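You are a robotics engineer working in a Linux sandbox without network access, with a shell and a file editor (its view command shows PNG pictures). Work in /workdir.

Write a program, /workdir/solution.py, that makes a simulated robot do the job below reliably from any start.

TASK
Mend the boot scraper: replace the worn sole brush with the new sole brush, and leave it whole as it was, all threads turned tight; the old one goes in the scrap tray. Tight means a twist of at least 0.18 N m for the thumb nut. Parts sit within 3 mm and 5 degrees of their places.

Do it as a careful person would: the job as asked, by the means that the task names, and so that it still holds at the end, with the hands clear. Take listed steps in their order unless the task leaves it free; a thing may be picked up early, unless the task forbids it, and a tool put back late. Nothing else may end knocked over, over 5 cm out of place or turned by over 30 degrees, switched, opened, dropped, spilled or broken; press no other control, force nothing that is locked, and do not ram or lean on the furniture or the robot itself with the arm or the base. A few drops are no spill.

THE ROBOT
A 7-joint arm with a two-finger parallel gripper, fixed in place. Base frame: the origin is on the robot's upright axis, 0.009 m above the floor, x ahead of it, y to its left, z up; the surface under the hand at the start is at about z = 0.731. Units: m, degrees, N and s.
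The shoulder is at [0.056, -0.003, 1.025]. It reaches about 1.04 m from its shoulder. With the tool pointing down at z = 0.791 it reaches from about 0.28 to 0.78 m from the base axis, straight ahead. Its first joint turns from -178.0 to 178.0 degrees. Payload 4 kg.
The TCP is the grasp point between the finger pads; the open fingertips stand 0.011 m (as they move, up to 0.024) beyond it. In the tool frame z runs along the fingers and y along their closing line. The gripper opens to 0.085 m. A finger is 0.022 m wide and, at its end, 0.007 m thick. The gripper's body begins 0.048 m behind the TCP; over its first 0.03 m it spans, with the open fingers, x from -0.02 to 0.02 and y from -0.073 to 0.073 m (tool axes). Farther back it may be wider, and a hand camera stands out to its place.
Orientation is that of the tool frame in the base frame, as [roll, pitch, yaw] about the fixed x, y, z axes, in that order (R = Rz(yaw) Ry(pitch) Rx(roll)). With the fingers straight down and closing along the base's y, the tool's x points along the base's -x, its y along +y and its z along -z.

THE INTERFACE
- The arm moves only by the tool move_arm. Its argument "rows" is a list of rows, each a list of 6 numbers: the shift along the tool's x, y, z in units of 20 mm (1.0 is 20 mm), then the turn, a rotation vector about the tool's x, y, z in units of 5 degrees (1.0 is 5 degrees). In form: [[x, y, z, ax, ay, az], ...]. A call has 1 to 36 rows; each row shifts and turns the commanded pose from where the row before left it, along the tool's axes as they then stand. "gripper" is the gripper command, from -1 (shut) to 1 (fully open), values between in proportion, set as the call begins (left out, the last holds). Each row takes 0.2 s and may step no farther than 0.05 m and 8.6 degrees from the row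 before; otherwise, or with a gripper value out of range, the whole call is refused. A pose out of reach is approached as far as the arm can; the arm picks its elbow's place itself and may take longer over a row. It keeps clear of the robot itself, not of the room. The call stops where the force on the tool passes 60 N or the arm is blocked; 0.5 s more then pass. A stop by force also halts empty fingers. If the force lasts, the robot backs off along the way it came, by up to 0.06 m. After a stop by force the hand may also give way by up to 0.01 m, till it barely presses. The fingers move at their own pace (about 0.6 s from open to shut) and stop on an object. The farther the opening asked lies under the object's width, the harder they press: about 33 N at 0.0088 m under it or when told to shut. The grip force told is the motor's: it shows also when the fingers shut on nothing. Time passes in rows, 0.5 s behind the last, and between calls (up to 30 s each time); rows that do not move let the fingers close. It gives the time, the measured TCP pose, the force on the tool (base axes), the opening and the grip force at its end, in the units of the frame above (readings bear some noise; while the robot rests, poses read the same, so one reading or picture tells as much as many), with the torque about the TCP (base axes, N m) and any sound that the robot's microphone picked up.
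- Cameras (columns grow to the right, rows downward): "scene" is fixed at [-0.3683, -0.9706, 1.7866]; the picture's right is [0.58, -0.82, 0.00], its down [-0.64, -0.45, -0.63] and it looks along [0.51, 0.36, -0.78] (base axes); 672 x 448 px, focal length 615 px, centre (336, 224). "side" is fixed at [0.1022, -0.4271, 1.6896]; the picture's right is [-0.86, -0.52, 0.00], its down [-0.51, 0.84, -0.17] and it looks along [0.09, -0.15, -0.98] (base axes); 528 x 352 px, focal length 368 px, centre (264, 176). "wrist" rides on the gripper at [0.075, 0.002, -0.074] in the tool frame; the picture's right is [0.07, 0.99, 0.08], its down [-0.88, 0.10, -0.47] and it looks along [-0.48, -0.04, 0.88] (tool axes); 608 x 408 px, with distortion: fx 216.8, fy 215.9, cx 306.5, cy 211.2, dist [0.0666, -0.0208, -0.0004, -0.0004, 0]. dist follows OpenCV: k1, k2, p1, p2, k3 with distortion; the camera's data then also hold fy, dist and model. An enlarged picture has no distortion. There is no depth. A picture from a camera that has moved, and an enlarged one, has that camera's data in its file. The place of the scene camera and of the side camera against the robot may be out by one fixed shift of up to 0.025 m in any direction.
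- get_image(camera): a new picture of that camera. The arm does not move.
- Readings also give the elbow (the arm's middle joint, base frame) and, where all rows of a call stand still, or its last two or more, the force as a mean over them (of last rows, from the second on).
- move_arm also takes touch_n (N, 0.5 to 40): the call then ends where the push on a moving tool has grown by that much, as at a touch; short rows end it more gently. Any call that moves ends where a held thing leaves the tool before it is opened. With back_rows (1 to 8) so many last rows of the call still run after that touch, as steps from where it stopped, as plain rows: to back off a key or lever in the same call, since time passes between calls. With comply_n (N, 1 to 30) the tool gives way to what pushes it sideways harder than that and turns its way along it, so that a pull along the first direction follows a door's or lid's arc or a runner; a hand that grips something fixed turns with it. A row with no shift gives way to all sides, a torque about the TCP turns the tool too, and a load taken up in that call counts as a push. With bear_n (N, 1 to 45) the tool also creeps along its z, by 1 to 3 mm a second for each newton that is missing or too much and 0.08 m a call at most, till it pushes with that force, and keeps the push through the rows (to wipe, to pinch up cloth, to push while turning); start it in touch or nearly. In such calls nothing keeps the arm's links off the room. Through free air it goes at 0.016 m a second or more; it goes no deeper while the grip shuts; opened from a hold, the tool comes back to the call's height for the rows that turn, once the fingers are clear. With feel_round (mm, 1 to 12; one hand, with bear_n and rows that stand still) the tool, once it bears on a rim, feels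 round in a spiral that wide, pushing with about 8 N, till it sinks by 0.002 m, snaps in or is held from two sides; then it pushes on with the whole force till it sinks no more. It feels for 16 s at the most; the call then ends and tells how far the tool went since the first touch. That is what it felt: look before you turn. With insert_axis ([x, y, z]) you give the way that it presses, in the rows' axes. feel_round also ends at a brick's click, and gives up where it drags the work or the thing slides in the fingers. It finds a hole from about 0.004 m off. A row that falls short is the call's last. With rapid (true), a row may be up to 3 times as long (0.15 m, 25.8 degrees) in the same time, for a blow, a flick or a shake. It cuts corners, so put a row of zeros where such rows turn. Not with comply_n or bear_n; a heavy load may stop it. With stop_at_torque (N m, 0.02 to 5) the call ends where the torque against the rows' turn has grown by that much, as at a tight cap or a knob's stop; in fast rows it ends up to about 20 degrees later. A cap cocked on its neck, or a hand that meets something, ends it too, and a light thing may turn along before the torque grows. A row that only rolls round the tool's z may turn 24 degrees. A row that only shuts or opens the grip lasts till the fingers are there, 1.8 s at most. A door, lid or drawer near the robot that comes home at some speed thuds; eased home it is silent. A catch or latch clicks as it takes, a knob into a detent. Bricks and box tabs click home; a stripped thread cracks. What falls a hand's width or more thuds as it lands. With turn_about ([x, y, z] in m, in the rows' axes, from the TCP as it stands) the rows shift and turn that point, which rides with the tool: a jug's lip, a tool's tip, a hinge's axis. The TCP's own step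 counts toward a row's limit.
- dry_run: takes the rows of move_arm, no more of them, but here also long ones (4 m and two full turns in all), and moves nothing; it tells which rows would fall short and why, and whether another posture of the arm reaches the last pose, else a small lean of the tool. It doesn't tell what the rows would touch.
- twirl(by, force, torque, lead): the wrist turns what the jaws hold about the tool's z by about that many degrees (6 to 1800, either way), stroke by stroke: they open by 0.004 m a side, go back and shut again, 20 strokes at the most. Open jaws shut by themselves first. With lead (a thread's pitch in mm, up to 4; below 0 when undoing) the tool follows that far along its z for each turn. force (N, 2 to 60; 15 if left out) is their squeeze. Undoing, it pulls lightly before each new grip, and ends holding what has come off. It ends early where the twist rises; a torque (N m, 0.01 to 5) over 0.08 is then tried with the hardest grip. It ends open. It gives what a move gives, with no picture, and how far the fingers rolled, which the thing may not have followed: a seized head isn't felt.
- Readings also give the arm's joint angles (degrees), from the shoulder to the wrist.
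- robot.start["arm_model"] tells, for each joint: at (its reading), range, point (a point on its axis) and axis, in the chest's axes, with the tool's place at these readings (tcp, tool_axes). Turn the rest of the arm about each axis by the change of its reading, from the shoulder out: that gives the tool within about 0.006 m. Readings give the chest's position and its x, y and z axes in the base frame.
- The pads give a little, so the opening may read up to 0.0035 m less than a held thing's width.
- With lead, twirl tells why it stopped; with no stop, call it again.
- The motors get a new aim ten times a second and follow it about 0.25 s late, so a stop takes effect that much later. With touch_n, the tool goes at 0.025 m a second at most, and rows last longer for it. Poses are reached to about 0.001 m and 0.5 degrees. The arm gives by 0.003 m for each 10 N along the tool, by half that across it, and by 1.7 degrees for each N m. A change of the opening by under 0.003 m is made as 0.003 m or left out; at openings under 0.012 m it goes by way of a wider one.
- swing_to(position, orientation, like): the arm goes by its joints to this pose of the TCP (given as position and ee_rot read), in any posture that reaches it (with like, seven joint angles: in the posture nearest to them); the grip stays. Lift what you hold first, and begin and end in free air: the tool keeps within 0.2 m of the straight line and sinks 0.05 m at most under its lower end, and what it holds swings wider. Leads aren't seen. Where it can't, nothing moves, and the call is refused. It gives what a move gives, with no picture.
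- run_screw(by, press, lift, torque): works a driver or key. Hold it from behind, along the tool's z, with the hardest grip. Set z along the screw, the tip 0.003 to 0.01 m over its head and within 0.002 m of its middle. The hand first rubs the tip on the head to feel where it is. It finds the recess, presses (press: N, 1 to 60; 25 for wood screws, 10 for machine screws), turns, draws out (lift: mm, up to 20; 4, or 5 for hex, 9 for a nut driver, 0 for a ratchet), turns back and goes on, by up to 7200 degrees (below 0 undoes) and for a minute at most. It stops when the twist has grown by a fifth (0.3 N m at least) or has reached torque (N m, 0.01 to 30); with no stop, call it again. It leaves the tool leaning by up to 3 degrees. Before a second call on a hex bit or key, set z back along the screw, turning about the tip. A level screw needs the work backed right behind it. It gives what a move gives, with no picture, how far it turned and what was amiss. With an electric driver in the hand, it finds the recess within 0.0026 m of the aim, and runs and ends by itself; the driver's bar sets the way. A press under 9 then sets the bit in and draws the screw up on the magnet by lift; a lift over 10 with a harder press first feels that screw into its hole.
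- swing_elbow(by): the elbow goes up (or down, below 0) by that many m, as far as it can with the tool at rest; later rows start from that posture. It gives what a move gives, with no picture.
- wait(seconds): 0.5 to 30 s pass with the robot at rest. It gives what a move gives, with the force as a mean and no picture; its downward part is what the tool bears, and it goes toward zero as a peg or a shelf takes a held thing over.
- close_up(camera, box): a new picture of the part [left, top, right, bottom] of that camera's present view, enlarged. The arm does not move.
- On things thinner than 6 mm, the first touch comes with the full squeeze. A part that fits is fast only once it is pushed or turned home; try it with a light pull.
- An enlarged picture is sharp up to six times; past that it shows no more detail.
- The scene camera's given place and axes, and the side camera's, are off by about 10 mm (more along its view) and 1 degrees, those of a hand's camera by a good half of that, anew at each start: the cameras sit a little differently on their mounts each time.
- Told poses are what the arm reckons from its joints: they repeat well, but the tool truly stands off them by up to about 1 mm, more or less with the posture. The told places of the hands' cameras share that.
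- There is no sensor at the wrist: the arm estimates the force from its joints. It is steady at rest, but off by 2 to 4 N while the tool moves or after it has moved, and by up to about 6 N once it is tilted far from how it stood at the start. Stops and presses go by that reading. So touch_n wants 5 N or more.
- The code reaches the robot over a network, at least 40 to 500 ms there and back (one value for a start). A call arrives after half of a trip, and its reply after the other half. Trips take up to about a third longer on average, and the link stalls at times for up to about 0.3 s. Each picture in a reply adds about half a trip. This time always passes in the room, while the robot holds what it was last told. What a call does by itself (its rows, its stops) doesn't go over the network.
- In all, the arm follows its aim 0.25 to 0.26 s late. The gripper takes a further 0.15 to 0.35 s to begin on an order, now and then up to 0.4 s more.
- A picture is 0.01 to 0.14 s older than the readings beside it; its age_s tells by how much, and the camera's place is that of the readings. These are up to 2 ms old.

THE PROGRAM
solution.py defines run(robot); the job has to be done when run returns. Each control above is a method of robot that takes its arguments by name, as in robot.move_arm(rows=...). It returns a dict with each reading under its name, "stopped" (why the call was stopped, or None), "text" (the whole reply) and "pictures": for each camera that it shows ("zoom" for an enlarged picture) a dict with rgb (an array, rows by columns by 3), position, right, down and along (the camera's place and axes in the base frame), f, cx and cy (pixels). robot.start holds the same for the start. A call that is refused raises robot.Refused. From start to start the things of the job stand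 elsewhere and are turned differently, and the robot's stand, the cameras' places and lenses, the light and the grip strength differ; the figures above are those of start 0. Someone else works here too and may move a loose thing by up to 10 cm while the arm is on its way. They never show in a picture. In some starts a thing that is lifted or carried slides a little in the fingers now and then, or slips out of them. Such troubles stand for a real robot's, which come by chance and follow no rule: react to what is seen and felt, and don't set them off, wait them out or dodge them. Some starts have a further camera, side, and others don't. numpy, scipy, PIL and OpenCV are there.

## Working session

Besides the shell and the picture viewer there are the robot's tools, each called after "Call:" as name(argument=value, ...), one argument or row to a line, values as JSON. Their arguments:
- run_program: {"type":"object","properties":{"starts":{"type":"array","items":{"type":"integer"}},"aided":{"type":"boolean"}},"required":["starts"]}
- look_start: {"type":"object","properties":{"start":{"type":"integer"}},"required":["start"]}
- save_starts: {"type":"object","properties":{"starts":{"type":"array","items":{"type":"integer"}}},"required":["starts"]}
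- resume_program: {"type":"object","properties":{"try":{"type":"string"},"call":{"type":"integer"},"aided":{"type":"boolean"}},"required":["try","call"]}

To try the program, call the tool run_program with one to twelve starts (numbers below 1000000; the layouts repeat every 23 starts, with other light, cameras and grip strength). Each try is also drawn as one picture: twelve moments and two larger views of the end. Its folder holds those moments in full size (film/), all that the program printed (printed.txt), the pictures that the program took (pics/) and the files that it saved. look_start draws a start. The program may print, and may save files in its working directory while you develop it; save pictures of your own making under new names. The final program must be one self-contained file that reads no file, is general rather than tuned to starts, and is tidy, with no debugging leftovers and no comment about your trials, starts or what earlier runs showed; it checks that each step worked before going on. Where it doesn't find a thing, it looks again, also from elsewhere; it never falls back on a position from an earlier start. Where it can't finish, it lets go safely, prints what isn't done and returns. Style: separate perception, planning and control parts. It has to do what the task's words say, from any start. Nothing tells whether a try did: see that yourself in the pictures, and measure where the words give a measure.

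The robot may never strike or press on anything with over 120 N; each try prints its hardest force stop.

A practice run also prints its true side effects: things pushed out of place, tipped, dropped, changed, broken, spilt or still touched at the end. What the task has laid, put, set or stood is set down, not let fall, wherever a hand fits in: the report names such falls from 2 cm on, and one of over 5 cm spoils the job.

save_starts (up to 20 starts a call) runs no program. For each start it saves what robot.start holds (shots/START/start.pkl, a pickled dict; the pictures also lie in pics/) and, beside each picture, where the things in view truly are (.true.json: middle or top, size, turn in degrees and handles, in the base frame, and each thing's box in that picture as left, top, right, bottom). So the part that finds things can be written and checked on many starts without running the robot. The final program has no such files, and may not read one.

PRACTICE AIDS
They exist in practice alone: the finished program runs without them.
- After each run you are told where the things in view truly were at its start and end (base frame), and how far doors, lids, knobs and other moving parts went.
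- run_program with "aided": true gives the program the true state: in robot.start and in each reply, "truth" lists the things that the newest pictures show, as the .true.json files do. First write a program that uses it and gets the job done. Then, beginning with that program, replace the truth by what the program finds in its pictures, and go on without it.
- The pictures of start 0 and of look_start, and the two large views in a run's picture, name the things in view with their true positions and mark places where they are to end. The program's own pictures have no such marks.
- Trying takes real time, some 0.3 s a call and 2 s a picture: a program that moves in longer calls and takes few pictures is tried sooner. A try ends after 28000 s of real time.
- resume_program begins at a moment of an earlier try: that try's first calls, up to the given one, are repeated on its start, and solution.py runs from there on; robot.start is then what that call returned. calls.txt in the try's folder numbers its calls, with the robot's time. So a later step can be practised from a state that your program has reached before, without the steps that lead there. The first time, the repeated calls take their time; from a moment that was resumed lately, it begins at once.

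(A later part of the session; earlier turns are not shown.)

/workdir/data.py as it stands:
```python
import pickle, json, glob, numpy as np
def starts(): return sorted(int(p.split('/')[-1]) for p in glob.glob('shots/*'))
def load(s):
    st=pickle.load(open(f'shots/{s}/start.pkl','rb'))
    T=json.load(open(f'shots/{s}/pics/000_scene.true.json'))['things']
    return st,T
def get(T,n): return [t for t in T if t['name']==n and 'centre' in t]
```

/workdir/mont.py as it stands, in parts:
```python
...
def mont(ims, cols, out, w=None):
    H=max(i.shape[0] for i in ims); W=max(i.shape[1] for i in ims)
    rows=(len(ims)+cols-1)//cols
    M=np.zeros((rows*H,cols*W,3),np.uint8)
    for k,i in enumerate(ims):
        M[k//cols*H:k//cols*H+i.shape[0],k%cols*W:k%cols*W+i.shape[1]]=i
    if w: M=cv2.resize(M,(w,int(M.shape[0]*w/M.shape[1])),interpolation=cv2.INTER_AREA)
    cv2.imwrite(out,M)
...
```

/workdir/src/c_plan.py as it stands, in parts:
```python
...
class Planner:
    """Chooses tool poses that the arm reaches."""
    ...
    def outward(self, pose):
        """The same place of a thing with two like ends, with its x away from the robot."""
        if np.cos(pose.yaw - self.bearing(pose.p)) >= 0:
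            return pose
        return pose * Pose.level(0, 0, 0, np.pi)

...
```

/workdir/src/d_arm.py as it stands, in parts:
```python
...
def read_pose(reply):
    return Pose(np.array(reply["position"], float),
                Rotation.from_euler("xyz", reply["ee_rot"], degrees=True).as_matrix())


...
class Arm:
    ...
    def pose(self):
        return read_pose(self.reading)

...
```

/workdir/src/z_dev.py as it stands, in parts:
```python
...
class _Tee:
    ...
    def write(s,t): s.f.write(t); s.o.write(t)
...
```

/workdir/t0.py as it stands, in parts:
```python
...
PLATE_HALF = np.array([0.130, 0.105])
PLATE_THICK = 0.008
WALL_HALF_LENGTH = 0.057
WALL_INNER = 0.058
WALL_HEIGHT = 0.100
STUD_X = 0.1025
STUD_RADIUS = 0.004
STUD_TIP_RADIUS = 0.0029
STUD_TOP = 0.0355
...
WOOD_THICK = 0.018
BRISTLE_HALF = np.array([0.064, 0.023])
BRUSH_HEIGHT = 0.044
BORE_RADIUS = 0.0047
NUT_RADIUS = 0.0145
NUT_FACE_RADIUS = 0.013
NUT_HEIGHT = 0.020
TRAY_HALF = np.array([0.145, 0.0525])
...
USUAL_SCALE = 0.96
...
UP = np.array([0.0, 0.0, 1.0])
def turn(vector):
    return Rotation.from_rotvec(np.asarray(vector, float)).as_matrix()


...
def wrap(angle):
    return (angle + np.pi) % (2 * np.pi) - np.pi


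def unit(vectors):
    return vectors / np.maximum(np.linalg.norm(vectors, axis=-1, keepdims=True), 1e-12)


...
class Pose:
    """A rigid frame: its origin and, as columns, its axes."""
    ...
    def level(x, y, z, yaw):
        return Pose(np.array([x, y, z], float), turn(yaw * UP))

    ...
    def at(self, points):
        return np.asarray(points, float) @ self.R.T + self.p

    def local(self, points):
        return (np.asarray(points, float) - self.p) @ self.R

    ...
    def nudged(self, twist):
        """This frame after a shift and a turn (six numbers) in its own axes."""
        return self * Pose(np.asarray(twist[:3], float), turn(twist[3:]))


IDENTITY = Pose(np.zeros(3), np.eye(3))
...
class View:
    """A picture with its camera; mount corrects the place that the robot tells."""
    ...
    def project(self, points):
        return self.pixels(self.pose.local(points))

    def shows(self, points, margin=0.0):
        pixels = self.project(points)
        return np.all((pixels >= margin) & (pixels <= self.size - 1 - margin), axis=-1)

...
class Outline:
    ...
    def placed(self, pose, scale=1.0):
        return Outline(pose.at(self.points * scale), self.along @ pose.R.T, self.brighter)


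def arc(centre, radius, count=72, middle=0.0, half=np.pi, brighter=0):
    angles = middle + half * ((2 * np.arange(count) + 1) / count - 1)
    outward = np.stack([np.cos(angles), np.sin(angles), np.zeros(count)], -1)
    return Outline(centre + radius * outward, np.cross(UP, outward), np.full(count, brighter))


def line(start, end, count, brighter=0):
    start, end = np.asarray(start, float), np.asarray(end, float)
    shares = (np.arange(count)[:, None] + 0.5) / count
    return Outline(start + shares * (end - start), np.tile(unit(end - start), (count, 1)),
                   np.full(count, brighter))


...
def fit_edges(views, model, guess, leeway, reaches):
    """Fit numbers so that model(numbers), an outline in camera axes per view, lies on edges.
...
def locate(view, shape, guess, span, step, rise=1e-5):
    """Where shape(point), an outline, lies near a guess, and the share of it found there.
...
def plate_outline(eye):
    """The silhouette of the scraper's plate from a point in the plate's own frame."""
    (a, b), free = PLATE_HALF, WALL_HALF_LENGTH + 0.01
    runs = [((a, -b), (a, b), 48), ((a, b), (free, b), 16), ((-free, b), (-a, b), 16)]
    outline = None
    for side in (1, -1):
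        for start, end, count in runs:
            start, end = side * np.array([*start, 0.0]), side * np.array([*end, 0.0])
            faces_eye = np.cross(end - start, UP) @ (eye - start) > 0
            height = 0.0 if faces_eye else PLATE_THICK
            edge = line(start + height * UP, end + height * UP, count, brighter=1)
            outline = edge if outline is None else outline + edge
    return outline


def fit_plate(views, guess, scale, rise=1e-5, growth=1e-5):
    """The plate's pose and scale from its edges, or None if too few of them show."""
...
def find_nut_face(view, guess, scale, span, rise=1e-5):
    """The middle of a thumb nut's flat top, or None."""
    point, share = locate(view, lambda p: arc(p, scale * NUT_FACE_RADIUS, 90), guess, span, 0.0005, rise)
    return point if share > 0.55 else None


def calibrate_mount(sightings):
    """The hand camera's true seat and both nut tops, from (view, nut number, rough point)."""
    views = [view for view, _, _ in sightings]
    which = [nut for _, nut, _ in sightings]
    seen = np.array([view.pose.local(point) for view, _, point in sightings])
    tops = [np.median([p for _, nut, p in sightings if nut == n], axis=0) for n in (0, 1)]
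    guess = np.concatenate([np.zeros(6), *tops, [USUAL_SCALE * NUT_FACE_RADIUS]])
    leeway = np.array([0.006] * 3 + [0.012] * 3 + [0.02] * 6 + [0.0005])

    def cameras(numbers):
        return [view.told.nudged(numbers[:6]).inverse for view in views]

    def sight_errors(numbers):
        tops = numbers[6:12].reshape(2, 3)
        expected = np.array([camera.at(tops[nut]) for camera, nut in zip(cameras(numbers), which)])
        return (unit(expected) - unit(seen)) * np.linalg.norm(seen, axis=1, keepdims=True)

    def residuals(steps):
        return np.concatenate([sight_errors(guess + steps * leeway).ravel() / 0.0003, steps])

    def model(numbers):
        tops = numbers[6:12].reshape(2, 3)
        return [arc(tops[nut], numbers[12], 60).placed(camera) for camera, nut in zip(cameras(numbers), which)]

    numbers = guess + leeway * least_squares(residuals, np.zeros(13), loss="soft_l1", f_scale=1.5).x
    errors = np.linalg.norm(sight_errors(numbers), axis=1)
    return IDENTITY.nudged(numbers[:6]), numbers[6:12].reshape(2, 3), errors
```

Call:
run_program(
  starts=[0,2,5,6,7,8,9,10,12,17,20,21],
  aided=true,
)

```text
start 0: the program ran to its end; ended at 34 s after 27 calls; force stops 0; side effects: none; picture: runs/008_start0/film.png
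truly, at the start (base frame, m): boot scraper middle [0.25, -0.543, 0.779], turned -135.0 degrees; new sole brush middle [0.142, -0.757, 0.752], turned 45.0 degrees; thumb nut middle [0.179, -0.474, 0.766], turned -135.0 degrees; thumb nut middle [0.32, -0.612, 0.768], turned -117.0 degrees; worn sole brush middle [0.25, -0.543, 0.76], turned -135.0 degrees; scrap tray top [0.361, -0.362, 0.735], turned -131.0 degrees; scrap tray middle [0.361, -0.362, 0.745], turned -131.0 degrees; long stud middle [0.469, -0.134, 0.754], turned -146.0 degrees; short stud middle [0.506, -0.109, 0.752], turned -146.0 degrees
truly, at the end (base frame, m): boot scraper middle [0.25, -0.543, 0.779], turned -135.0 degrees; new sole brush middle [0.142, -0.757, 0.752], turned 45.0 degrees; thumb nut middle [0.179, -0.474, 0.766], turned -135.0 degrees; thumb nut middle [0.32, -0.612, 0.768], turned -117.0 degrees; worn sole brush middle [0.25, -0.543, 0.76], turned -135.0 degrees; nozzle middle [0.036, -0.791, 0.77], turned -77.0 degrees; air tube middle [0.025, -0.91, 0.806], turned -91.0 degrees; drip cup middle [-0.072, -0.797, 0.739], turned -125.0 degrees; felt filter middle [-0.195, -0.853, 0.741], turned -107.0 degrees; boot warmer base middle [-0.1, -1.004, 0.768], turned -144.0 degrees; leaflet middle [0.521, -0.729, 0.859], turned -119.0 degrees; leaflet middle [0.131, -1.142, 0.859], turned -146.0 degrees
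wall 29 s, 28 calls

start 2: the program ran to its end; ended at 29 s after 27 calls; force stops 0; side effects: none; picture: runs/008_start2/film.png
truly, at the start (base frame, m): boot scraper middle [0.23, -0.567, 0.79], turned -148.0 degrees; new sole brush middle [0.064, -0.688, 0.763], turned -145.0 degrees; thumb nut middle [0.178, -0.483, 0.777], turned 4.0 degrees; thumb nut middle [0.282, -0.651, 0.778], turned -7.0 degrees; worn sole brush middle [0.23, -0.567, 0.77], turned -148.0 degrees; scrap tray top [0.398, -0.459, 0.745], turned -148.0 degrees
truly, at the end (base frame, m): boot scraper middle [0.23, -0.567, 0.79], turned -148.0 degrees; new sole brush middle [0.064, -0.688, 0.763], turned -145.0 degrees; thumb nut middle [0.178, -0.483, 0.777], turned 4.0 degrees; thumb nut middle [0.282, -0.651, 0.778], turned -7.0 degrees; worn sole brush middle [0.23, -0.567, 0.77], turned -148.0 degrees; scrap tray top [0.398, -0.459, 0.745], turned -148.0 degrees; drip cup middle [-0.02, -0.827, 0.75], turned 170.0 degrees; nozzle middle [0.043, -0.881, 0.777], turned -97.0 degrees; air tube middle [0.08, -0.966, 0.816], turned -153.0 degrees; scrap tray middle [0.398, -0.459, 0.755], turned -148.0 degrees; felt filter middle [-0.23, -0.895, 0.75], turned -166.0 degrees
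wall 27 s, 28 calls

start 5: the program ran to its end; ended at 28 s after 27 calls; force stops 0; side effects: none; picture: runs/008_start5/film.png
truly, at the start (base frame, m): boot scraper middle [0.214, -0.565, 0.791], turned -140.0 degrees; new sole brush middle [0.023, -0.686, 0.763], turned -161.0 degrees; thumb nut middle [0.149, -0.488, 0.778], turned 15.0 degrees; thumb nut middle [0.279, -0.642, 0.778], turned -153.0 degrees; worn sole brush middle [0.214, -0.565, 0.771], turned -140.0 degrees; scrap tray top [0.354, -0.444, 0.745], turned -135.0 degrees
truly, at the end (base frame, m): boot scraper middle [0.214, -0.565, 0.791], turned -140.0 degrees; new sole brush middle [0.023, -0.686, 0.763], turned -161.0 degrees; thumb nut middle [0.149, -0.488, 0.778], turned 15.0 degrees; thumb nut middle [0.279, -0.642, 0.778], turned -153.0 degrees; worn sole brush middle [0.214, -0.565, 0.771], turned -140.0 degrees; scrap tray top [0.354, -0.444, 0.745], turned -135.0 degrees; nozzle middle [-0.005, -0.842, 0.778], turned -123.0 degrees; drip cup middle [-0.186, -0.757, 0.75], turned 170.0 degrees; air tube middle [0.011, -0.914, 0.816], turned -95.0 degrees; felt filter middle [-0.264, -0.858, 0.75], turned 178.0 degrees; scrap tray middle [0.354, -0.444, 0.755], turned -135.0 degrees; boot warmer base middle [-0.187, -0.976, 0.778], turned -157.0 degrees
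wall 28 s, 28 calls

start 6: the program ran to its end; ended at 28 s after 27 calls; force stops 0; side effects: none; picture: runs/008_start6/film.png
truly, at the start (base frame, m): boot scraper middle [0.5, -0.368, 0.797], turned -109.0 degrees; new sole brush middle [0.489, -0.587, 0.769], turned 81.0 degrees; thumb nut middle [0.404, -0.335, 0.785], turned -114.0 degrees; thumb nut middle [0.596, -0.402, 0.784], turned -161.0 degrees; worn sole brush middle [0.5, -0.368, 0.777], turned -109.0 degrees; scrap tray top [0.532, -0.157, 0.751], turned -97.0 degrees; scrap tray middle [0.532, -0.157, 0.761], turned -97.0 degrees; long stud middle [0.457, 0.135, 0.77], turned -112.0 degrees; cricket shoe middle [0.637, 0.178, 0.845], turned -98.0 degrees; short stud middle [0.474, 0.177, 0.768], turned -112.0 degrees
truly, at the end (base frame, m): boot scraper middle [0.5, -0.368, 0.797], turned -109.0 degrees; new sole brush middle [0.489, -0.587, 0.769], turned 81.0 degrees; thumb nut middle [0.404, -0.335, 0.785], turned -114.0 degrees; thumb nut middle [0.596, -0.402, 0.784], turned -161.0 degrees; worn sole brush middle [0.5, -0.368, 0.777], turned -109.0 degrees; scrap tray top [0.532, -0.157, 0.751], turned -97.0 degrees; nozzle middle [0.498, -0.753, 0.786], turned -147.0 degrees; drip cup middle [0.368, -0.803, 0.756], turned -111.0 degrees; air tube middle [0.58, -0.781, 0.822], turned -76.0 degrees; felt filter middle [0.329, -0.899, 0.757], turned -89.0 degrees; boot warmer base middle [0.469, -0.995, 0.784], turned -133.0 degrees
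wall 27 s, 28 calls

start 7: the program ran to its end; ended at 26 s after 27 calls; force stops 0; side effects: none; picture: runs/008_start7/film.png
truly, at the start (base frame, m): boot scraper middle [0.256, -0.642, 0.791], turned -156.0 degrees; new sole brush middle [0.05, -0.705, 0.764], turned -126.0 degrees; thumb nut middle [0.215, -0.552, 0.778], turned 82.0 degrees; thumb nut middle [0.297, -0.733, 0.777], turned -156.0 degrees; worn sole brush middle [0.256, -0.642, 0.771], turned -156.0 degrees; scrap tray top [0.388, -0.484, 0.746], turned -138.0 degrees; long stud middle [0.498, -0.228, 0.765], turned -167.0 degrees; short stud middle [0.542, -0.218, 0.763], turned -167.0 degrees; short stud middle [0.586, -0.208, 0.763], turned -167.0 degrees; stud holder middle [0.586, -0.208, 0.75], turned -167.0 degrees; cricket shoe middle [0.72, -0.297, 0.84], turned -139.0 degrees; long stud middle [0.63, -0.198, 0.765], turned -167.0 degrees
truly, at the end (base frame, m): boot scraper middle [0.256, -0.642, 0.791], turned -156.0 degrees; new sole brush middle [0.05, -0.705, 0.764], turned -126.0 degrees; thumb nut middle [0.215, -0.552, 0.778], turned 82.0 degrees; thumb nut middle [0.297, -0.733, 0.777], turned -156.0 degrees; worn sole brush middle [0.256, -0.642, 0.771], turned -156.0 degrees; scrap tray top [0.388, -0.484, 0.746], turned -138.0 degrees; nozzle middle [0.013, -0.881, 0.779], turned -169.0 degrees; drip cup middle [-0.094, -0.844, 0.751], turned -124.0 degrees; felt filter middle [-0.172, -0.835, 0.751], turned -95.0 degrees; air tube middle [0.046, -0.979, 0.817], turned -94.0 degrees
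wall 25 s, 28 calls

start 8: the program ran to its end; ended at 35 s after 27 calls; force stops 0; side effects: none; picture: runs/008_start8/film.png
truly, at the start (base frame, m): boot scraper middle [0.154, -0.596, 0.783], turned -123.0 degrees; new sole brush middle [0.056, -0.791, 0.756], turned -129.0 degrees; thumb nut middle [0.07, -0.541, 0.771], turned 133.0 degrees; thumb nut middle [0.238, -0.65, 0.772], turned 120.0 degrees; worn sole brush middle [0.154, -0.596, 0.764], turned -123.0 degrees; scrap tray top [0.321, -0.461, 0.738], turned -140.0 degrees
truly, at the end (base frame, m): boot scraper middle [0.154, -0.596, 0.783], turned -123.0 degrees; new sole brush middle [0.056, -0.791, 0.756], turned -129.0 degrees; thumb nut middle [0.07, -0.541, 0.771], turned 133.0 degrees; thumb nut middle [0.238, -0.65, 0.772], turned 120.0 degrees; worn sole brush middle [0.154, -0.596, 0.764], turned -123.0 degrees; scrap tray top [0.321, -0.461, 0.738], turned -140.0 degrees; drip cup middle [-0.079, -0.848, 0.742], turned 177.0 degrees; nozzle middle [-0.012, -0.916, 0.773], turned -168.0 degrees; air tube middle [0.019, -1.022, 0.809], turned -107.0 degrees; felt filter middle [-0.265, -0.965, 0.743], turned -79.0 degrees; boot warmer base middle [-0.139, -1.109, 0.771], turned -145.0 degrees; leaflet middle [0.419, -0.833, 0.873], turned -140.0 degrees
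wall 30 s, 28 calls

start 9: the program ran to its end; ended at 36 s after 27 calls; force stops 0; side effects: none; picture: runs/008_start9/film.png
truly, at the start (base frame, m): boot scraper middle [0.137, -0.597, 0.781], turned -155.0 degrees; new sole brush middle [-0.008, -0.727, 0.754], turned 38.0 degrees; thumb nut middle [0.096, -0.507, 0.768], turned -155.0 degrees; thumb nut middle [0.179, -0.687, 0.768], turned -155.0 degrees; worn sole brush middle [0.137, -0.597, 0.762], turned -155.0 degrees; scrap tray top [0.334, -0.481, 0.736], turned -153.0 degrees; scrap tray middle [0.334, -0.481, 0.746], turned -153.0 degrees; cricket shoe middle [0.664, -0.295, 0.831], turned -142.0 degrees; long stud middle [0.519, -0.159, 0.756], turned -170.0 degrees; short stud middle [0.563, -0.151, 0.753], turned -170.0 degrees
truly, at the end (base frame, m): boot scraper middle [0.137, -0.597, 0.781], turned -155.0 degrees; new sole brush middle [-0.008, -0.727, 0.754], turned 38.0 degrees; thumb nut middle [0.096, -0.507, 0.768], turned -155.0 degrees; thumb nut middle [0.179, -0.687, 0.768], turned -155.0 degrees; worn sole brush middle [0.137, -0.597, 0.762], turned -155.0 degrees; scrap tray top [0.334, -0.481, 0.736], turned -153.0 degrees; drip cup middle [-0.117, -0.773, 0.742], turned -120.0 degrees; air tube middle [-0.095, -0.882, 0.808], turned -139.0 degrees; nozzle middle [0.001, -0.862, 0.767], turned -115.0 degrees; felt filter middle [-0.235, -0.79, 0.742], turned -86.0 degrees; boot warmer base middle [-0.26, -0.962, 0.77], turned -147.0 degrees
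wall 27 s, 28 calls

start 10: the program ran to its end; ended at 28 s after 27 calls; force stops 0; side effects: none; picture: runs/008_start10/film.png
truly, at the start (base frame, m): boot scraper middle [0.514, -0.496, 0.776], turned -72.0 degrees; new sole brush middle [0.472, -0.733, 0.75], turned -88.0 degrees; thumb nut middle [0.425, -0.525, 0.765], turned 143.0 degrees; thumb nut middle [0.604, -0.468, 0.765], turned 104.0 degrees; worn sole brush middle [0.514, -0.496, 0.758], turned -72.0 degrees; scrap tray top [0.562, -0.262, 0.734], turned -116.0 degrees
truly, at the end (base frame, m): boot scraper middle [0.514, -0.496, 0.776], turned -72.0 degrees; new sole brush middle [0.472, -0.733, 0.75], turned -88.0 degrees; thumb nut middle [0.425, -0.525, 0.765], turned 143.0 degrees; thumb nut middle [0.604, -0.468, 0.765], turned 104.0 degrees; worn sole brush middle [0.514, -0.496, 0.758], turned -72.0 degrees; scrap tray top [0.562, -0.262, 0.734], turned -116.0 degrees; drip cup middle [0.417, -0.838, 0.738], turned -138.0 degrees; felt filter middle [0.334, -0.888, 0.739], turned -128.0 degrees; nozzle middle [0.557, -0.8, 0.766], turned -144.0 degrees; air tube middle [0.607, -0.865, 0.805], turned -139.0 degrees; boot warmer base middle [0.507, -1.04, 0.767], turned -56.0 degrees
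wall 25 s, 28 calls

start 12: the program ran to its end; ended at 33 s after 27 calls; force stops 0; side effects: none; picture: runs/008_start12/film.png
truly, at the start (base frame, m): boot scraper middle [0.197, -0.65, 0.781], turned -139.0 degrees; new sole brush middle [-0.015, -0.709, 0.753], turned -128.0 degrees; thumb nut middle [0.131, -0.575, 0.767], turned -139.0 degrees; thumb nut middle [0.263, -0.725, 0.769], turned -67.0 degrees; worn sole brush middle [0.197, -0.65, 0.761], turned -139.0 degrees; scrap tray top [0.329, -0.508, 0.736], turned -136.0 degrees; scrap tray middle [0.329, -0.508, 0.745], turned -136.0 degrees; long stud middle [0.506, -0.329, 0.755], turned -121.0 degrees; short stud middle [0.529, -0.29, 0.752], turned -121.0 degrees
truly, at the end (base frame, m): boot scraper middle [0.197, -0.65, 0.781], turned -139.0 degrees; new sole brush middle [-0.015, -0.709, 0.753], turned -128.0 degrees; thumb nut middle [0.131, -0.575, 0.767], turned -139.0 degrees; thumb nut middle [0.263, -0.725, 0.769], turned -67.0 degrees; worn sole brush middle [0.197, -0.65, 0.761], turned -139.0 degrees; scrap tray top [0.329, -0.508, 0.736], turned -136.0 degrees; drip cup middle [-0.239, -0.794, 0.741], turned -86.0 degrees; nozzle middle [-0.067, -0.892, 0.766], turned -168.0 degrees; air tube middle [-0.132, -0.94, 0.807], turned 167.0 degrees; felt filter middle [-0.368, -0.826, 0.741], turned 172.0 degrees
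wall 26 s, 28 calls

start 17: the program ran to its end; ended at 28 s after 27 calls; force stops 0; side effects: none; picture: runs/008_start17/film.png
truly, at the start (base frame, m): boot scraper middle [0.54, -0.365, 0.782], turned -114.0 degrees; new sole brush middle [0.506, -0.565, 0.755], turned -109.0 degrees; thumb nut middle [0.45, -0.325, 0.771], turned -148.0 degrees; thumb nut middle [0.629, -0.405, 0.77], turned 131.0 degrees; worn sole brush middle [0.54, -0.365, 0.763], turned -114.0 degrees; scrap tray top [0.588, -0.156, 0.738], turned -107.0 degrees; scrap tray middle [0.588, -0.156, 0.748], turned -107.0 degrees
truly, at the end (base frame, m): boot scraper middle [0.54, -0.365, 0.782], turned -114.0 degrees; new sole brush middle [0.506, -0.565, 0.755], turned -109.0 degrees; thumb nut middle [0.45, -0.325, 0.771], turned -148.0 degrees; thumb nut middle [0.629, -0.405, 0.77], turned 131.0 degrees; worn sole brush middle [0.54, -0.365, 0.763], turned -114.0 degrees; scrap tray top [0.588, -0.156, 0.738], turned -107.0 degrees; nozzle middle [0.513, -0.666, 0.773], turned -94.0 degrees; air tube middle [0.54, -0.75, 0.809], turned -123.0 degrees; drip cup middle [0.349, -0.766, 0.743], turned -120.0 degrees; felt filter middle [0.319, -0.884, 0.743], turned -131.0 degrees; boot warmer base middle [0.452, -0.914, 0.771], turned -122.0 degrees; scrap tray middle [0.588, -0.156, 0.748], turned -107.0 degrees; leaflet middle [0.856, -0.458, 0.875], turned -102.0 degrees
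wall 29 s, 28 calls

start 20: the program ran to its end; ended at 31 s after 27 calls; force stops 0; side effects: none; picture: runs/008_start20/film.png
truly, at the start (base frame, m): boot scraper middle [0.447, 0.447, 0.787], turned -91.0 degrees; new sole brush middle [0.633, 0.21, 0.76], turned 85.0 degrees; thumb nut middle [0.351, 0.448, 0.774], turned 134.0 degrees; thumb nut middle [0.543, 0.446, 0.774], turned -91.0 degrees; worn sole brush middle [0.447, 0.447, 0.768], turned -91.0 degrees; scrap tray top [0.46, 0.64, 0.743], turned -89.0 degrees
truly, at the end (base frame, m): boot scraper middle [0.447, 0.447, 0.787], turned -91.0 degrees; new sole brush middle [0.633, 0.21, 0.76], turned 85.0 degrees; thumb nut middle [0.351, 0.448, 0.774], turned 134.0 degrees; thumb nut middle [0.543, 0.446, 0.774], turned -91.0 degrees; worn sole brush middle [0.447, 0.447, 0.768], turned -91.0 degrees; scrap tray top [0.46, 0.64, 0.743], turned -89.0 degrees; nozzle middle [0.615, 0.132, 0.777], turned -33.0 degrees; air tube middle [0.608, 0.065, 0.815], turned -67.0 degrees; drip cup middle [0.442, -0.018, 0.749], turned -42.0 degrees; leaflet middle [0.8, 0.514, 0.866], turned -87.0 degrees; boot warmer base middle [0.563, -0.186, 0.777], turned -42.0 degrees; felt filter middle [0.365, -0.124, 0.749], turned -80.0 degrees
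wall 28 s, 28 calls

start 21: the program ran to its end; ended at 28 s after 27 calls; force stops 0; side effects: none; picture: runs/008_start21/film.png
truly, at the start (base frame, m): boot scraper middle [0.366, 0.523, 0.788], turned 7.0 degrees; new sole brush middle [0.549, 0.53, 0.76], turned 10.0 degrees; thumb nut middle [0.379, 0.422, 0.775], turned -17.0 degrees; thumb nut middle [0.353, 0.623, 0.774], turned 7.0 degrees; worn sole brush middle [0.366, 0.523, 0.768], turned 7.0 degrees; scrap tray top [0.142, 0.516, 0.742], turned 12.0 degrees; scrap tray middle [0.142, 0.516, 0.752], turned 12.0 degrees; long stud middle [-0.068, 0.387, 0.761], turned -10.0 degrees; short stud middle [-0.112, 0.395, 0.758], turned -10.0 degrees
truly, at the end (base frame, m): boot scraper middle [0.366, 0.523, 0.788], turned 7.0 degrees; new sole brush middle [0.549, 0.53, 0.76], turned 10.0 degrees; thumb nut middle [0.379, 0.422, 0.775], turned -17.0 degrees; thumb nut middle [0.353, 0.623, 0.774], turned 7.0 degrees; worn sole brush middle [0.366, 0.523, 0.768], turned 7.0 degrees; scrap tray top [0.142, 0.516, 0.742], turned 12.0 degrees; nozzle middle [0.663, 0.64, 0.775], turned -40.0 degrees; drip cup middle [0.714, 0.553, 0.746], turned 21.0 degrees; air tube middle [0.727, 0.66, 0.813], turned -29.0 degrees; felt filter middle [0.804, 0.442, 0.747], turned -19.0 degrees; leaflet middle [0.386, 0.849, 0.875], turned -2.0 degrees; boot warmer base middle [0.923, 0.597, 0.775], turned 29.0 degrees; scrap tray middle [0.142, 0.516, 0.752], turned 12.0 degrees
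wall 27 s, 28 calls
```

```bash
cd /workdir; for d in $(ls -d runs/* | tail -12); do echo $d $(grep -c 'None$' $d/trace.txt) $(grep '## scores' $d/trace.txt); grep '## \[' $d/trace.txt; done
```

```text
runs/008_start0 0 ## scores 0.8339 0.8689 0.7606
## [0.0051, -0.0029, -0.0017] [-0.2352, -0.0525, -0.0116] [[0.1801, -0.4734, 0.7748], [0.3208, -0.6129, 0.7782]] [0.0006, 0.0008, 0.0002, 0.0001, 0.0002, 0.0001, 0.0002, 0.0002, 0.0002, 0.0001, 0.0002, 0.0001]
runs/008_start10 1 ## scores 0.6697 0.7433 0.693
## [-0.001, 0.0009, -0.0005] [0.2027, 0.2947, -0.5283] [[0.4237, -0.525, 0.7739], [0.6036, -0.4673, 0.7735]] [0.0001, 0.0002, 0.0003, 0.0002, 0.0002, 0.0001, 0.0002, 0.0002, 0.0002, 0.0, 0.0001]
runs/008_start12 0 ## scores 0.8301 0.8379 0.917
## [-0.0005, -0.0015, -0.0075] [0.2695, 0.7424, 0.1666] [[0.1308, -0.5744, 0.7765], [0.263, -0.7251, 0.7788]] [0.0001, 0.0001, 0.0002, 0.0001, 0.0002, 0.0002, 0.0002, 0.0, 0.0002, 0.0001, 0.0, 0.0]
runs/008_start17 0 ## scores 0.8623 0.8384 0.886
## [-0.0038, -0.0001, 0.0016] [0.2125, -0.2645, 0.2371] [[0.4496, -0.3247, 0.781], [0.6289, -0.4048, 0.7794]] [0.0004, 0.0002, 0.0003, 0.0001, 0.0003, 0.0001, 0.0001, 0.0001, 0.0001, 0.0001, 0.0001, 0.0002]
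runs/008_start2 0 ## scores 0.8487 0.7861 0.9522
## [0.0034, -0.0023, -0.003] [-0.1079, -0.1232, -0.5175] [[0.1788, -0.4835, 0.7862], [0.283, -0.6497, 0.788]] [0.0002, 0.0, 0.0001, 0.0001, 0.0002, 0.0001, 0.0001, 0.0001, 0.0002, 0.0003, 0.0009, 0.0002]
runs/008_start20 0 ## scores 0.8088 0.8355 0.7494
## [-0.0003, 0.0021, -0.0014] [0.506, -0.3619, 0.1114] [[0.3507, 0.4486, 0.7831], [0.5429, 0.4465, 0.7823]] [0.0001, 0.0001, 0.0002, 0.0001, 0.0001, 0.0001, 0.0001, 0.0001, 0.0001, 0.0001, 0.0001, 0.0001]
runs/008_start21 0 ## scores 0.9098 0.845 0.7726
## [0.0017, -0.0003, -0.0001] [-0.3647, 0.2617, 0.1862] [[0.3792, 0.4221, 0.7844], [0.3524, 0.6235, 0.7839]] [0.0002, 0.0002, 0.0001, 0.0005, 0.0002, 0.0001, 0.0002, 0.0001, 0.0001, 0.0001, 0.0003, 0.0003]
runs/008_start5 0 ## scores 0.8398 0.7937 0.8876
## [-0.0026, 0.006, 0.0037] [0.3355, 0.2312, -0.4606] [[0.1476, -0.4876, 0.787], [0.2785, -0.642, 0.7877]] [0.0005, 0.0003, 0.0001, 0.0004, 0.0003, 0.0001, 0.0001, 0.0002, 0.0002, 0.0001, 0.0003, 0.0001]
runs/008_start6 1 ## scores 0.7666 0.6835 0.7392
## [-0.0058, -0.0002, 0.0065] [0.1358, -0.4223, 0.0887] [[0.4032, -0.3335, 0.7945], [0.5967, -0.4018, 0.795]] [0.0005, 0.0001, 0.0002, 0.0002, 0.0002, 0.0003, 0.0, 0.0001, 0.0002, 0.0001, 0.0002]
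runs/008_start7 0 ## scores 0.8969 0.8329 0.9378
## [0.005, -0.0017, -0.004] [-0.0878, -0.4595, 0.162] [[0.216, -0.5512, 0.7865], [0.297, -0.7328, 0.7871]] [0.0006, 0.0002, 0.0001, 0.0002, 0.0001, 0.0003, 0.0003, 0.0001, 0.0001, 0.0002, 0.0003, 0.0004]
runs/008_start8 0 ## scores 0.9133 0.8063 0.8962
## [0.0038, 0.0035, -0.0011] [-0.2971, -0.0624, -0.2442] [[0.0699, -0.5417, 0.7803], [0.2385, -0.649, 0.7815]] [0.0002, 0.0004, 0.0002, 0.0002, 0.0002, 0.0, 0.0001, 0.0001, 0.0002, 0.0002, 0.0004, 0.0001]
runs/008_start9 0 ## scores 0.8528 0.8654 0.7814
## [-0.002, -0.0031, -0.0008] [0.2023, 0.568, 0.0359] [[0.0944, -0.5081, 0.778], [0.1785, -0.6863, 0.7779]] [0.0001, 0.0001, 0.0001, 0.0003, 0.0001, 0.0001, 0.0002, 0.0002, 0.0001, 0.0002, 0.0002, 0.0002]
```

```bash
cd /workdir; cat >> data.py <<'E'
import cv2
def log(d):
    L=pickle.load(open(d+'/log.pkl','rb'))
    for n,kw,r,w in L:
        for p in (r.get('pictures') or {}).values():
            if p['rgb'].ndim<3: p['rgb']=cv2.imdecode(p['rgb'],1)
    return L
def pic(e): return list(e[2]['pictures'].values())[0]
def truth(e,n):
    t=e[2].get('truth') or []
    if isinstance(t,dict): t=t['things']
    return get(t,n)
E
cat src/a_head.py src/b_see.py src/c_plan.py src/d_arm.py > t0.py; cat > t2.py <<'E'
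from t0 import *
from data import *
from mont import mont
np.set_printoptions(precision=2,suppress=True,linewidth=200)
ims=[]
for d in sorted(glob.glob('runs/008_*')):
    L=log(d); T0=L[0]
    full=[View(pic(e)) for e in L if e[0]=='get_image']; Z=[View(pic(e)) for e in L if e[0]=='close_up']
    nuts=[np.r_[t['centre'][:2],t['foot_top_z'][1]] for t in truth(T0,'thumb nut')]
    S=[]
    for i,z in enumerate(Z[:12]):
        p=find_nut_face(z,nuts[i%2],USUAL_SCALE,0.028,0.02)
        if p is not None: S.append((z,i%2,p))
        else: ims.append(z.rgb[...,::-1])
    m,tops,err=calibrate_mount(S)
    for (z,n,p),e in zip(S,err):
        if e>0.00075:
            im=z.rgb[...,::-1].copy()
            for q in z.project(arc(p,USUAL_SCALE*NUT_FACE_RADIUS,40).points): cv2.circle(im,tuple(np.round(q).astype(int).tolist()),1,(0,0,255),-1)
            ims.append(im)
    for v in full+Z: v.mount=m
    s=np.linalg.norm((tops[1]-tops[0])[:2])/2/STUD_X
    sc=truth(T0,'boot scraper')[0]
    r=[]
    for z,n,p in S:
        x,on,_=fit_edges([z],lambda x:[arc(np.r_[x[:2],tops[n][2]],x[2]).placed(z.pose.inverse)],[*tops[n][:2],s*NUT_FACE_RADIUS],[.002,.002,.001],[6,4,2]); r.append(x[2]/s)
    P=Pose.level(*tops.mean(0)[:2],tops[:,2].min()-s*0.046,np.arctan2(*(tops[1]-tops[0])[1::-1]))
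    Q,s2=fit_plate(full[:4],P,s,0.005,0.02)
    Q2,_=fit_plate(full[1:4],P,s,0.005)
    nb=truth(T0,'new sole brush')[0]; pl=Planner(T0[2])
    B=pl.outward(Pose.level(*nb['centre'][:2],Q.p[2],np.radians(nb['yaw']+90)))
    H=[];hr=[]
    for z,sg in zip(Z[12:],(-1,1)):
        p,sh=locate(z,lambda p:arc(p,s*BORE_RADIUS,48,brighter=1),B.at(s*np.array([sg*STUD_X,0,WOOD_THICK])),0.02,0.0004)
        x,on,_=fit_edges([z],lambda x:[arc(np.r_[x[:2],p[2]],x[2],brighter=1).placed(z.pose.inverse)],[*p[:2],s*BORE_RADIUS],[.002,.002,.001],[4,2]); H.append(x[:2]); hr.append(x[2]/s*1000)
    print(d[9:],'s %.4f len/s %.4f'%(s,sc['size'][1]/s),'face %.2f'%(1000*np.median(r)),'plate',1000*P.local(Q.p)[:2],'%.2fd s2/s %.4f dz %.1f %.1f'%(np.degrees(wrap(Q.yaw-P.yaw)),s2/s,1000*(Q.p[2]-sc['foot_top_z'][0]),1000*(Q2.p[2]-sc['foot_top_z'][0])),'nuth',(tops[:,2]-Q2.p[2])/s*1000,'bores',np.array(hr),'%.2f'%(np.linalg.norm(H[1]-H[0])/s*500))
    ob={}
    for e in L:
        for n in('nozzle','air tube','leaflet','drip cup','scrap tray'):
            for t in truth(e,n): ob[n,tuple(t['centre'])]=t
    print('      ',[(k[0],np.round(B.local(t['centre'])[:2],3).tolist()) for k,t in ob.items() if k[0] in('nozzle','air tube','drip cup') and abs(B.local(t['centre'])[1])<0.13],[(np.round(P.local(t['centre'])[:2],3).tolist(),t['size'],round(np.degrees(wrap(np.radians(t['yaw']+90)-P.yaw))),t['tilt']) for k,t in ob.items() if k[0]=='leaflet' and abs(P.local(t['centre'])[1])<0.25])
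print([ (k[0],t['size']) for k,t in ob.items()])
mont(ims,3,'v/a.png',1400)
E
python3 t2.py
```

```text
start0 s 0.9615 len/s 0.2611 face 13.09 plate [0.2  0.11] -0.00d s2/s 1.0065 dz -1.5 0.1 nuth [45.77 48.98] bores [4.99 4.99] 103.17
       [('nozzle', [-0.051, -0.099])] [([0.323, 0.058], [0.404, 0.185, 0.255], 16, 0)]
start10 s 0.9201 len/s 0.2609 face 13.08 plate [-0.09  0.06] -0.01d s2/s 1.0057 dz -2.3 -0.8 nuth [48.37 48.26] bores [4.94 4.97] 102.92
       [('nozzle', [0.083, -0.07]), ('drip cup', [-0.059, -0.103])] [([0.284, -0.113], [0.434, 0.199, 0.274], -32, 0)]
start12 s 0.9773 len/s 0.2619 face 13.11 plate [0.17 0.18] -0.02d s2/s 1.0068 dz -1.9 -0.1 nuth [45.9  48.03] bores [4.94 4.96] 103.16
       [] [([0.31, -0.052], [0.39, 0.179, 0.246], -10, 0)]
start17 s 0.9582 len/s 0.2619 face 13.08 plate [-0.13 -0.12] -0.02d s2/s 1.0054 dz -0.8 0.5 nuth [48.59 46.92] bores [4.96 4.97] 102.79
       [('nozzle', [0.04, -0.093])] [([0.327, 0.044], [0.446, 0.204, 0.281], 12, 0)]
start2 s 0.9568 len/s 0.2634 face 13.10 plate [ 0.18 -0.07] 0.02d s2/s 1.0068 dz -0.6 0.9 nuth [46.25 48.18] bores [4.95 4.97] 103.10
       [('nozzle', [0.146, -0.128])] [([0.351, -0.047], [0.395, 0.181, 0.249], -7, 0)]
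start20 s 0.9417 len/s 0.2602 face 13.10 plate [-0.15  0.01] 0.01d s2/s 1.0068 dz -2.9 -1.2 nuth [47.04 45.89] bores [4.96 4.95] 103.05
       [('nozzle', [-0.011, -0.079])] [([0.353, 0.07], [0.399, 0.183, 0.252], 4, 0)]
start21 s 0.9907 len/s 0.2604 face 13.11 plate [ 0.07 -0.  ] 0.01d s2/s 1.0031 dz -1.0 -0.2 nuth [47.04 46.53] bores [4.92 4.93] 102.86
       [] [([0.321, -0.063], [0.434, 0.199, 0.274], -10, 0)]
start5 s 0.9872 len/s 0.2603 face 13.09 plate [-0.06 -0.18] 0.01d s2/s 1.0044 dz -1.2 -0.1 nuth [46.75 47.45] bores [4.94 4.95] 102.76
       [('nozzle', [0.138, -0.077]), ('air tube', [0.212, -0.086])] [([0.311, 0.065], [0.388, 0.178, 0.245], 0, 0)]
start6 s 1.0010 len/s 0.2597 face 13.09 plate [ 0.   -0.06] 0.05d s2/s 1.0011 dz -1.0 -0.7 nuth [47.26 47.63] bores [4.93 4.94] 102.62
       [] [([0.298, 0.164], [0.402, 0.184, 0.254], 16, 0)]
start7 s 0.9703 len/s 0.2607 face 13.09 plate [0.37 0.06] -0.08d s2/s 1.0050 dz -1.5 -0.3 nuth [46.18 46.84] bores [4.96 4.98] 102.91
       [] [([0.27, 0.167], [0.403, 0.185, 0.254], 27, 0)]
start8 s 0.9747 len/s 0.2616 face 13.11 plate [-0.01 -0.06] -0.00d s2/s 1.0058 dz -1.2 0.3 nuth [47.17 48.43] bores [4.95 4.95] 103.09
       [('drip cup', [-0.069, -0.129])] [([0.351, -0.058], [0.438, 0.201, 0.277], -18, 0)]
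start9 s 0.9611 len/s 0.2632 face 13.10 plate [-0.07 -0.29] 0.02d s2/s 1.0082 dz -1.3 0.8 nuth [46.01 45.98] bores [4.97 4.99] 103.08
       [('nozzle', [0.112, -0.076]), ('drip cup', [-0.031, -0.114])] [([0.269, 0.135], [0.425, 0.195, 0.268], 12, 0)]
[('scrap tray', [0.102, 0.282, 0.027]), ('nozzle', [0.048, 0.048, 0.068]), ('leaflet', [0.425, 0.195, 0.268]), ('drip cup', [0.061, 0.061, 0.018]), ('air tube', [0.036, 0.036, 0.15])]
```

View /workdir/v/a.png

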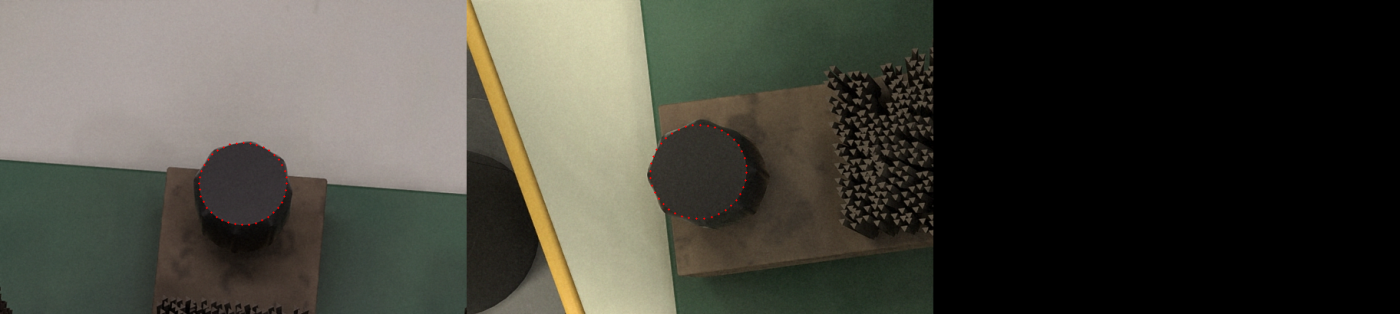

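```bash
cd /workdir; python3 - <<'E'
import re
p='src/a_head.py'; s=open(p).read()
s=s.replace('BORE_RADIUS = 0.0047','BORE_RADIUS = 0.00493').replace('NUT_FACE_RADIUS = 0.013\n','NUT_FACE_RADIUS = 0.01303\n').replace('PLATE_THICK = 0.008\n','PLATE_THICK = 0.008\nPLATE_ROUNDING = 0.001\n')
open(p,'w').write(s)
p='src/b_see.py'; s=open(p).read()
s=s.replace("height = 0.0 if faces_eye else PLATE_THICK","height = PLATE_ROUNDING if faces_eye else PLATE_THICK - PLATE_ROUNDING")
i=s.index('def calibrate_mount')
s=s[:i]+'''def find_held_nut(view, tool, guess, scale):
    """The frame of a gripped nut (origin in its foot), allowing for a slide; or None."""
    top, share = locate(view, lambda p: arc(p, scale * NUT_FACE_RADIUS, 90), guess, 0.008, 0.0004, 0.005)
    camera, face = view.pose.inverse, arc(np.zeros(3), scale * NUT_FACE_RADIUS, 120)

    def face_pose(numbers):
        return Pose(numbers[:3], turn(numbers[3] * tool.R[:, 1]) @ tool.R @ np.diag([1.0, -1.0, -1.0]))

    numbers, on_edge, _ = fit_edges([view], lambda n: [face.placed(camera * face_pose(n))], [*top, 0.0],
                                    [0.003, 0.003, 0.003, 0.1], [10.0, 6.0, 3.0, 2.0])
    if on_edge[0].mean() < 0.5:
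        return None
    return face_pose(numbers) * Pose.level(0, 0, -scale * NUT_HEIGHT, 0)


def find_stud_tip(view, guess, scale):
    """The middle of a stud's chamfered tip, or None."""
    x, y = (view.pose.p - guess)[:2]
    toward = np.arctan2(y, x)
    side = STUD_RADIUS * np.array([-np.sin(toward), np.cos(toward), 0.0])
    shoulder = (STUD_TIP_RADIUS - STUD_RADIUS) * UP
    shape = arc(np.zeros(3), STUD_TIP_RADIUS, 48) + arc(shoulder, STUD_RADIUS, 48)
    for edge in (shoulder + side, shoulder - side):
        shape += line(edge, edge - 0.004 * UP, 6)
    point, share = locate(view, lambda p: shape.placed(Pose(p, np.eye(3)), scale), guess, 0.005, 0.0002)
    return point if share > 0.4 else None


def find_bore(view, guess, scale, span):
    """The middle of a bore in the new brush's top face, or None."""
    point, share = locate(view, lambda p: arc(p, scale * BORE_RADIUS, 48, brighter=1), guess, span, 0.0004)
    return point if share > 0.7 else None


def follow_bristles(before, brush, after, scale):
    """Where a brush is in a later view, from its bristles and its pose in an earlier one."""
    top = scale * (BRUSH_HEIGHT - 0.001)
    corners = np.array([[x, y, 0] for x, y in ((1, 1), (1, -1), (-1, -1), (-1, 1))]) * [*BRISTLE_HALF, 0]
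    mask = np.zeros(before.rgb.shape[:2], np.uint8)
    cv2.fillConvexPoly(mask, before.project(brush.at(0.9 * scale * corners + top * UP)).astype(np.int32), 1)
    sift = cv2.SIFT_create()
    old, old_marks = sift.detectAndCompute(cv2.cvtColor(before.rgb, cv2.COLOR_RGB2GRAY), mask)
    new, new_marks = sift.detectAndCompute(cv2.cvtColor(after.rgb, cv2.COLOR_RGB2GRAY), None)
    if min(len(old), len(new)) < 20:
        return None
    pairs = [best for best, second in cv2.BFMatcher().knnMatch(old_marks, new_marks, k=2)
             if best.distance < 0.75 * second.distance]
    if len(pairs) < 20:
        return None
    rays = before.rays([old[pair.queryIdx].pt for pair in pairs]) @ brush.R
    eye = brush.local(before.pose.p)
    tips = eye + rays * ((top - eye[2]) / rays[:, 2:])
    pixels = np.array([new[pair.trainIdx].pt for pair in pairs])
    unslid = after.pose * before.pose.inverse * brush

    def misses(twist):
        return (after.project(unslid.nudged(twist).at(tips)) - pixels).ravel()

    twist = np.zeros(6)
    for loss, spread in (("soft_l1", 1.0), ("cauchy", 0.5)):
        twist = least_squares(misses, twist, loss=loss, f_scale=spread, x_scale=[1, 1, 1, 15, 15, 15]).x
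    agreeing = np.linalg.norm(misses(twist).reshape(-1, 2), axis=1) < 1.2
    return unslid.nudged(twist) if agreeing.sum() >= 20 else None


def calibrate_mount(sightings):
    """The hand camera's true seat, both nut tops and each sighting's miss.

    A sighting is (view, nut number, a point on the sight line to that nut's top).
    """
    seen = np.array([view.pose.local(point) for view, _, point in sightings])
    tops = [np.median([point for _, nut, point in sightings if nut == n], axis=0) for n in (0, 1)]
    guess = np.concatenate([np.zeros(6), *tops])
    leeway = np.array([0.005] * 3 + [0.01] * 3 + [0.02] * 6)

    def misses(numbers):
        tops = numbers[6:].reshape(2, 3)
        expected = np.array([view.told.nudged(numbers[:6]).local(tops[nut]) for view, nut, _ in sightings])
        return (unit(expected) - unit(seen)) * np.linalg.norm(seen, axis=1, keepdims=True)

    def residuals(steps):
        return np.concatenate([misses(guess + steps * leeway).ravel() / 0.0003, steps])

    numbers = guess + leeway * least_squares(residuals, np.zeros(12), loss="soft_l1", f_scale=1.5).x
    return IDENTITY.nudged(numbers[:6]), numbers[6:].reshape(2, 3), np.linalg.norm(misses(numbers), axis=1)

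'''
s=s.replace('''    def shows(self''','''    def rays(self, pixels):
        lens = np.array([[self.focal[0], 0, self.centre[0]], [0, self.focal[1], self.centre[1]], [0, 0, 1]])
        flat = cv2.undistortPoints(np.array(pixels, float).reshape(-1, 1, 2), lens, self.dist)[:, 0]
        return np.column_stack([flat, np.ones(len(flat))]) @ self.pose.R.T

    def shows(self''')
open(p,'w').write(s)
E
cat src/a_head.py src/b_see.py src/c_plan.py src/d_arm.py > t0.py; cat > t3.py <<'E'
from t0 import *
from data import *
from mont import mont
np.set_printoptions(precision=4,suppress=True,linewidth=200)
m=IDENTITY.nudged(np.r_[0.0051, -0.0029, -0.0017,np.radians([-0.2352, -0.0525, -0.0116])]); s=0.965
ims=[]
def draw(z,*outs):
    im=np.clip(255*(z.rgb[...,::-1]/255.)**0.6,0,255).astype(np.uint8).copy()
    for o in outs:
        for q in z.project(o): cv2.circle(im,tuple(np.round(q).astype(int).tolist()),1,(0,0,255),-1)
    ims.append(im)
for d in('runs/004_start0','runs/005_start0'):
  L=pickle.load(open(d+'/log.pkl','rb')); k=0
  for tag,r in L:
    if 'position' in r: tool=read_pose(r); w=r['grip_width']
    if 'zoom' in (r.get('pictures') or {}):
        z=View(r['pictures']['zoom'],m); k+=1
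        if z.pose.p[2]>1.3: continue
        if '004' in d and w<0.03:
            N=find_held_nut(z,tool,tool.at([0,0,0.011]),s); o=[]
            if N is not None:
                print(k,'nut',tool.local(N.at([0,0,s*NUT_HEIGHT])),np.degrees(tool.R.T@N.R[:,2])[:2]); o.append(N.at(arc(s*NUT_HEIGHT*UP,s*NUT_FACE_RADIUS,40).points))
            else: print(k,'none')
            if k in(4,11):
                p=find_stud_tip(z,np.r_[tool.p[:2],0.7305+s*STUD_TOP],s); print(' stud',p)
                o+= [arc(p,s*STUD_TIP_RADIUS,16).points,arc(p-0.001*UP,s*STUD_RADIUS,16).points]
            if k in(2,4,9,11): draw(z,*o)
        if '005' in d and k in(8,9,10):
            g=np.r_[[0.1790,-0.4735] if k!=9 else [0.321,-0.611],0.7305+s*STUD_TOP]
            p=find_stud_tip(z,g,s); print(k,'stud',p,z.pose.p)
            x,on,_=fit_edges([z],lambda x:[(arc(np.r_[x[:2],p[2]],x[2])+arc(np.r_[x[:2],p[2]-x[4]],x[3])).placed(z.pose.inverse)],[*p[:2],s*STUD_TIP_RADIUS,s*STUD_RADIUS,0.001],[.002,.002,.001,.001,.001],[3,2,2]); print('  ',x[2:]/s*1000,on[0].mean())
            if k!=8: draw(z,arc(p,s*STUD_TIP_RADIUS,16).points,arc(p-0.001*UP,s*STUD_RADIUS,16).points)
L=log('runs/008_start0'); full=[View(pic(e),m) for e in L if e[0]=='get_image']
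P=Pose.level(0.2505,-0.5432,0.7305,np.radians(-44.7)); B=Pose.level(0.142,-0.757,0.7305,np.radians(-45))
Z=[View(pic(e),m) for e in L if e[0]=='close_up'][12:]
h=[find_bore(z,B.at(s*np.array([g*STUD_X,0,WOOD_THICK])),s,0.02) for z,g in zip(Z,(-1,1))]
B=Pose.level(*((h[0]+h[1])/2)[:2],0.7305,np.arctan2(*(h[1]-h[0])[1::-1]))
def rect(a,b0,b1,z): return (line([a,b0,z],[a,b1,z],10)+line([-a,b0,z],[-a,b1,z],10)+line([a,b0,z],[-a,b0,z],20)+line([a,b1,z],[-a,b1,z],20)).points*s
draw(full[4],B.at(rect(BRISTLE_HALF[0],-BRISTLE_HALF[1],BRISTLE_HALF[1],BRUSH_HEIGHT)),B.at(rect(.12,-.026,.026,.018)))
for f in full[1:3]: draw(f,P.at(rect(WALL_HALF_LENGTH,WALL_INNER,.105,.1)),P.at(rect(WALL_HALF_LENGTH,-WALL_INNER,-.105,.1)))
mont(ims,3,'v/a.png',1600)
E
python3 t3.py
```

```text
2 nut [ 0.0014 -0.0005  0.0079] [-0.2229 -0.    ]
3 nut [0.0006 0.     0.011 ] [-0.462  0.   ]
4 none
 stud [ 0.1797 -0.4738  0.7648]
6 nut [ 0.0008 -0.0005  0.0102] [-0.3242 -0.    ]
9 nut [ 0.0011 -0.0004  0.0074] [0.142 0.   ]
10 nut [0.0005 0.0002 0.0084] [0.229 0.   ]
11 none
 stud [ 0.3204 -0.6116  0.7648]
13 nut [ 0.0001 -0.0001  0.0085] [0.2333 0.    ]
8 stud [ 0.1799 -0.4736  0.7648] [ 0.2219 -0.5223  0.9883]
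   [3.0036 3.9818 1.6674] 0.8472222222222222
9 stud [ 0.3205 -0.6123  0.7648] [ 0.2219 -0.5223  0.9883]
   [3.0061 3.9906 1.7079] 0.9305555555555556
10 stud [ 0.1799 -0.4739  0.7648] [ 0.2208 -0.5242  0.9061]
   [2.986  3.9615 1.8458] 0.8611111111111112
```

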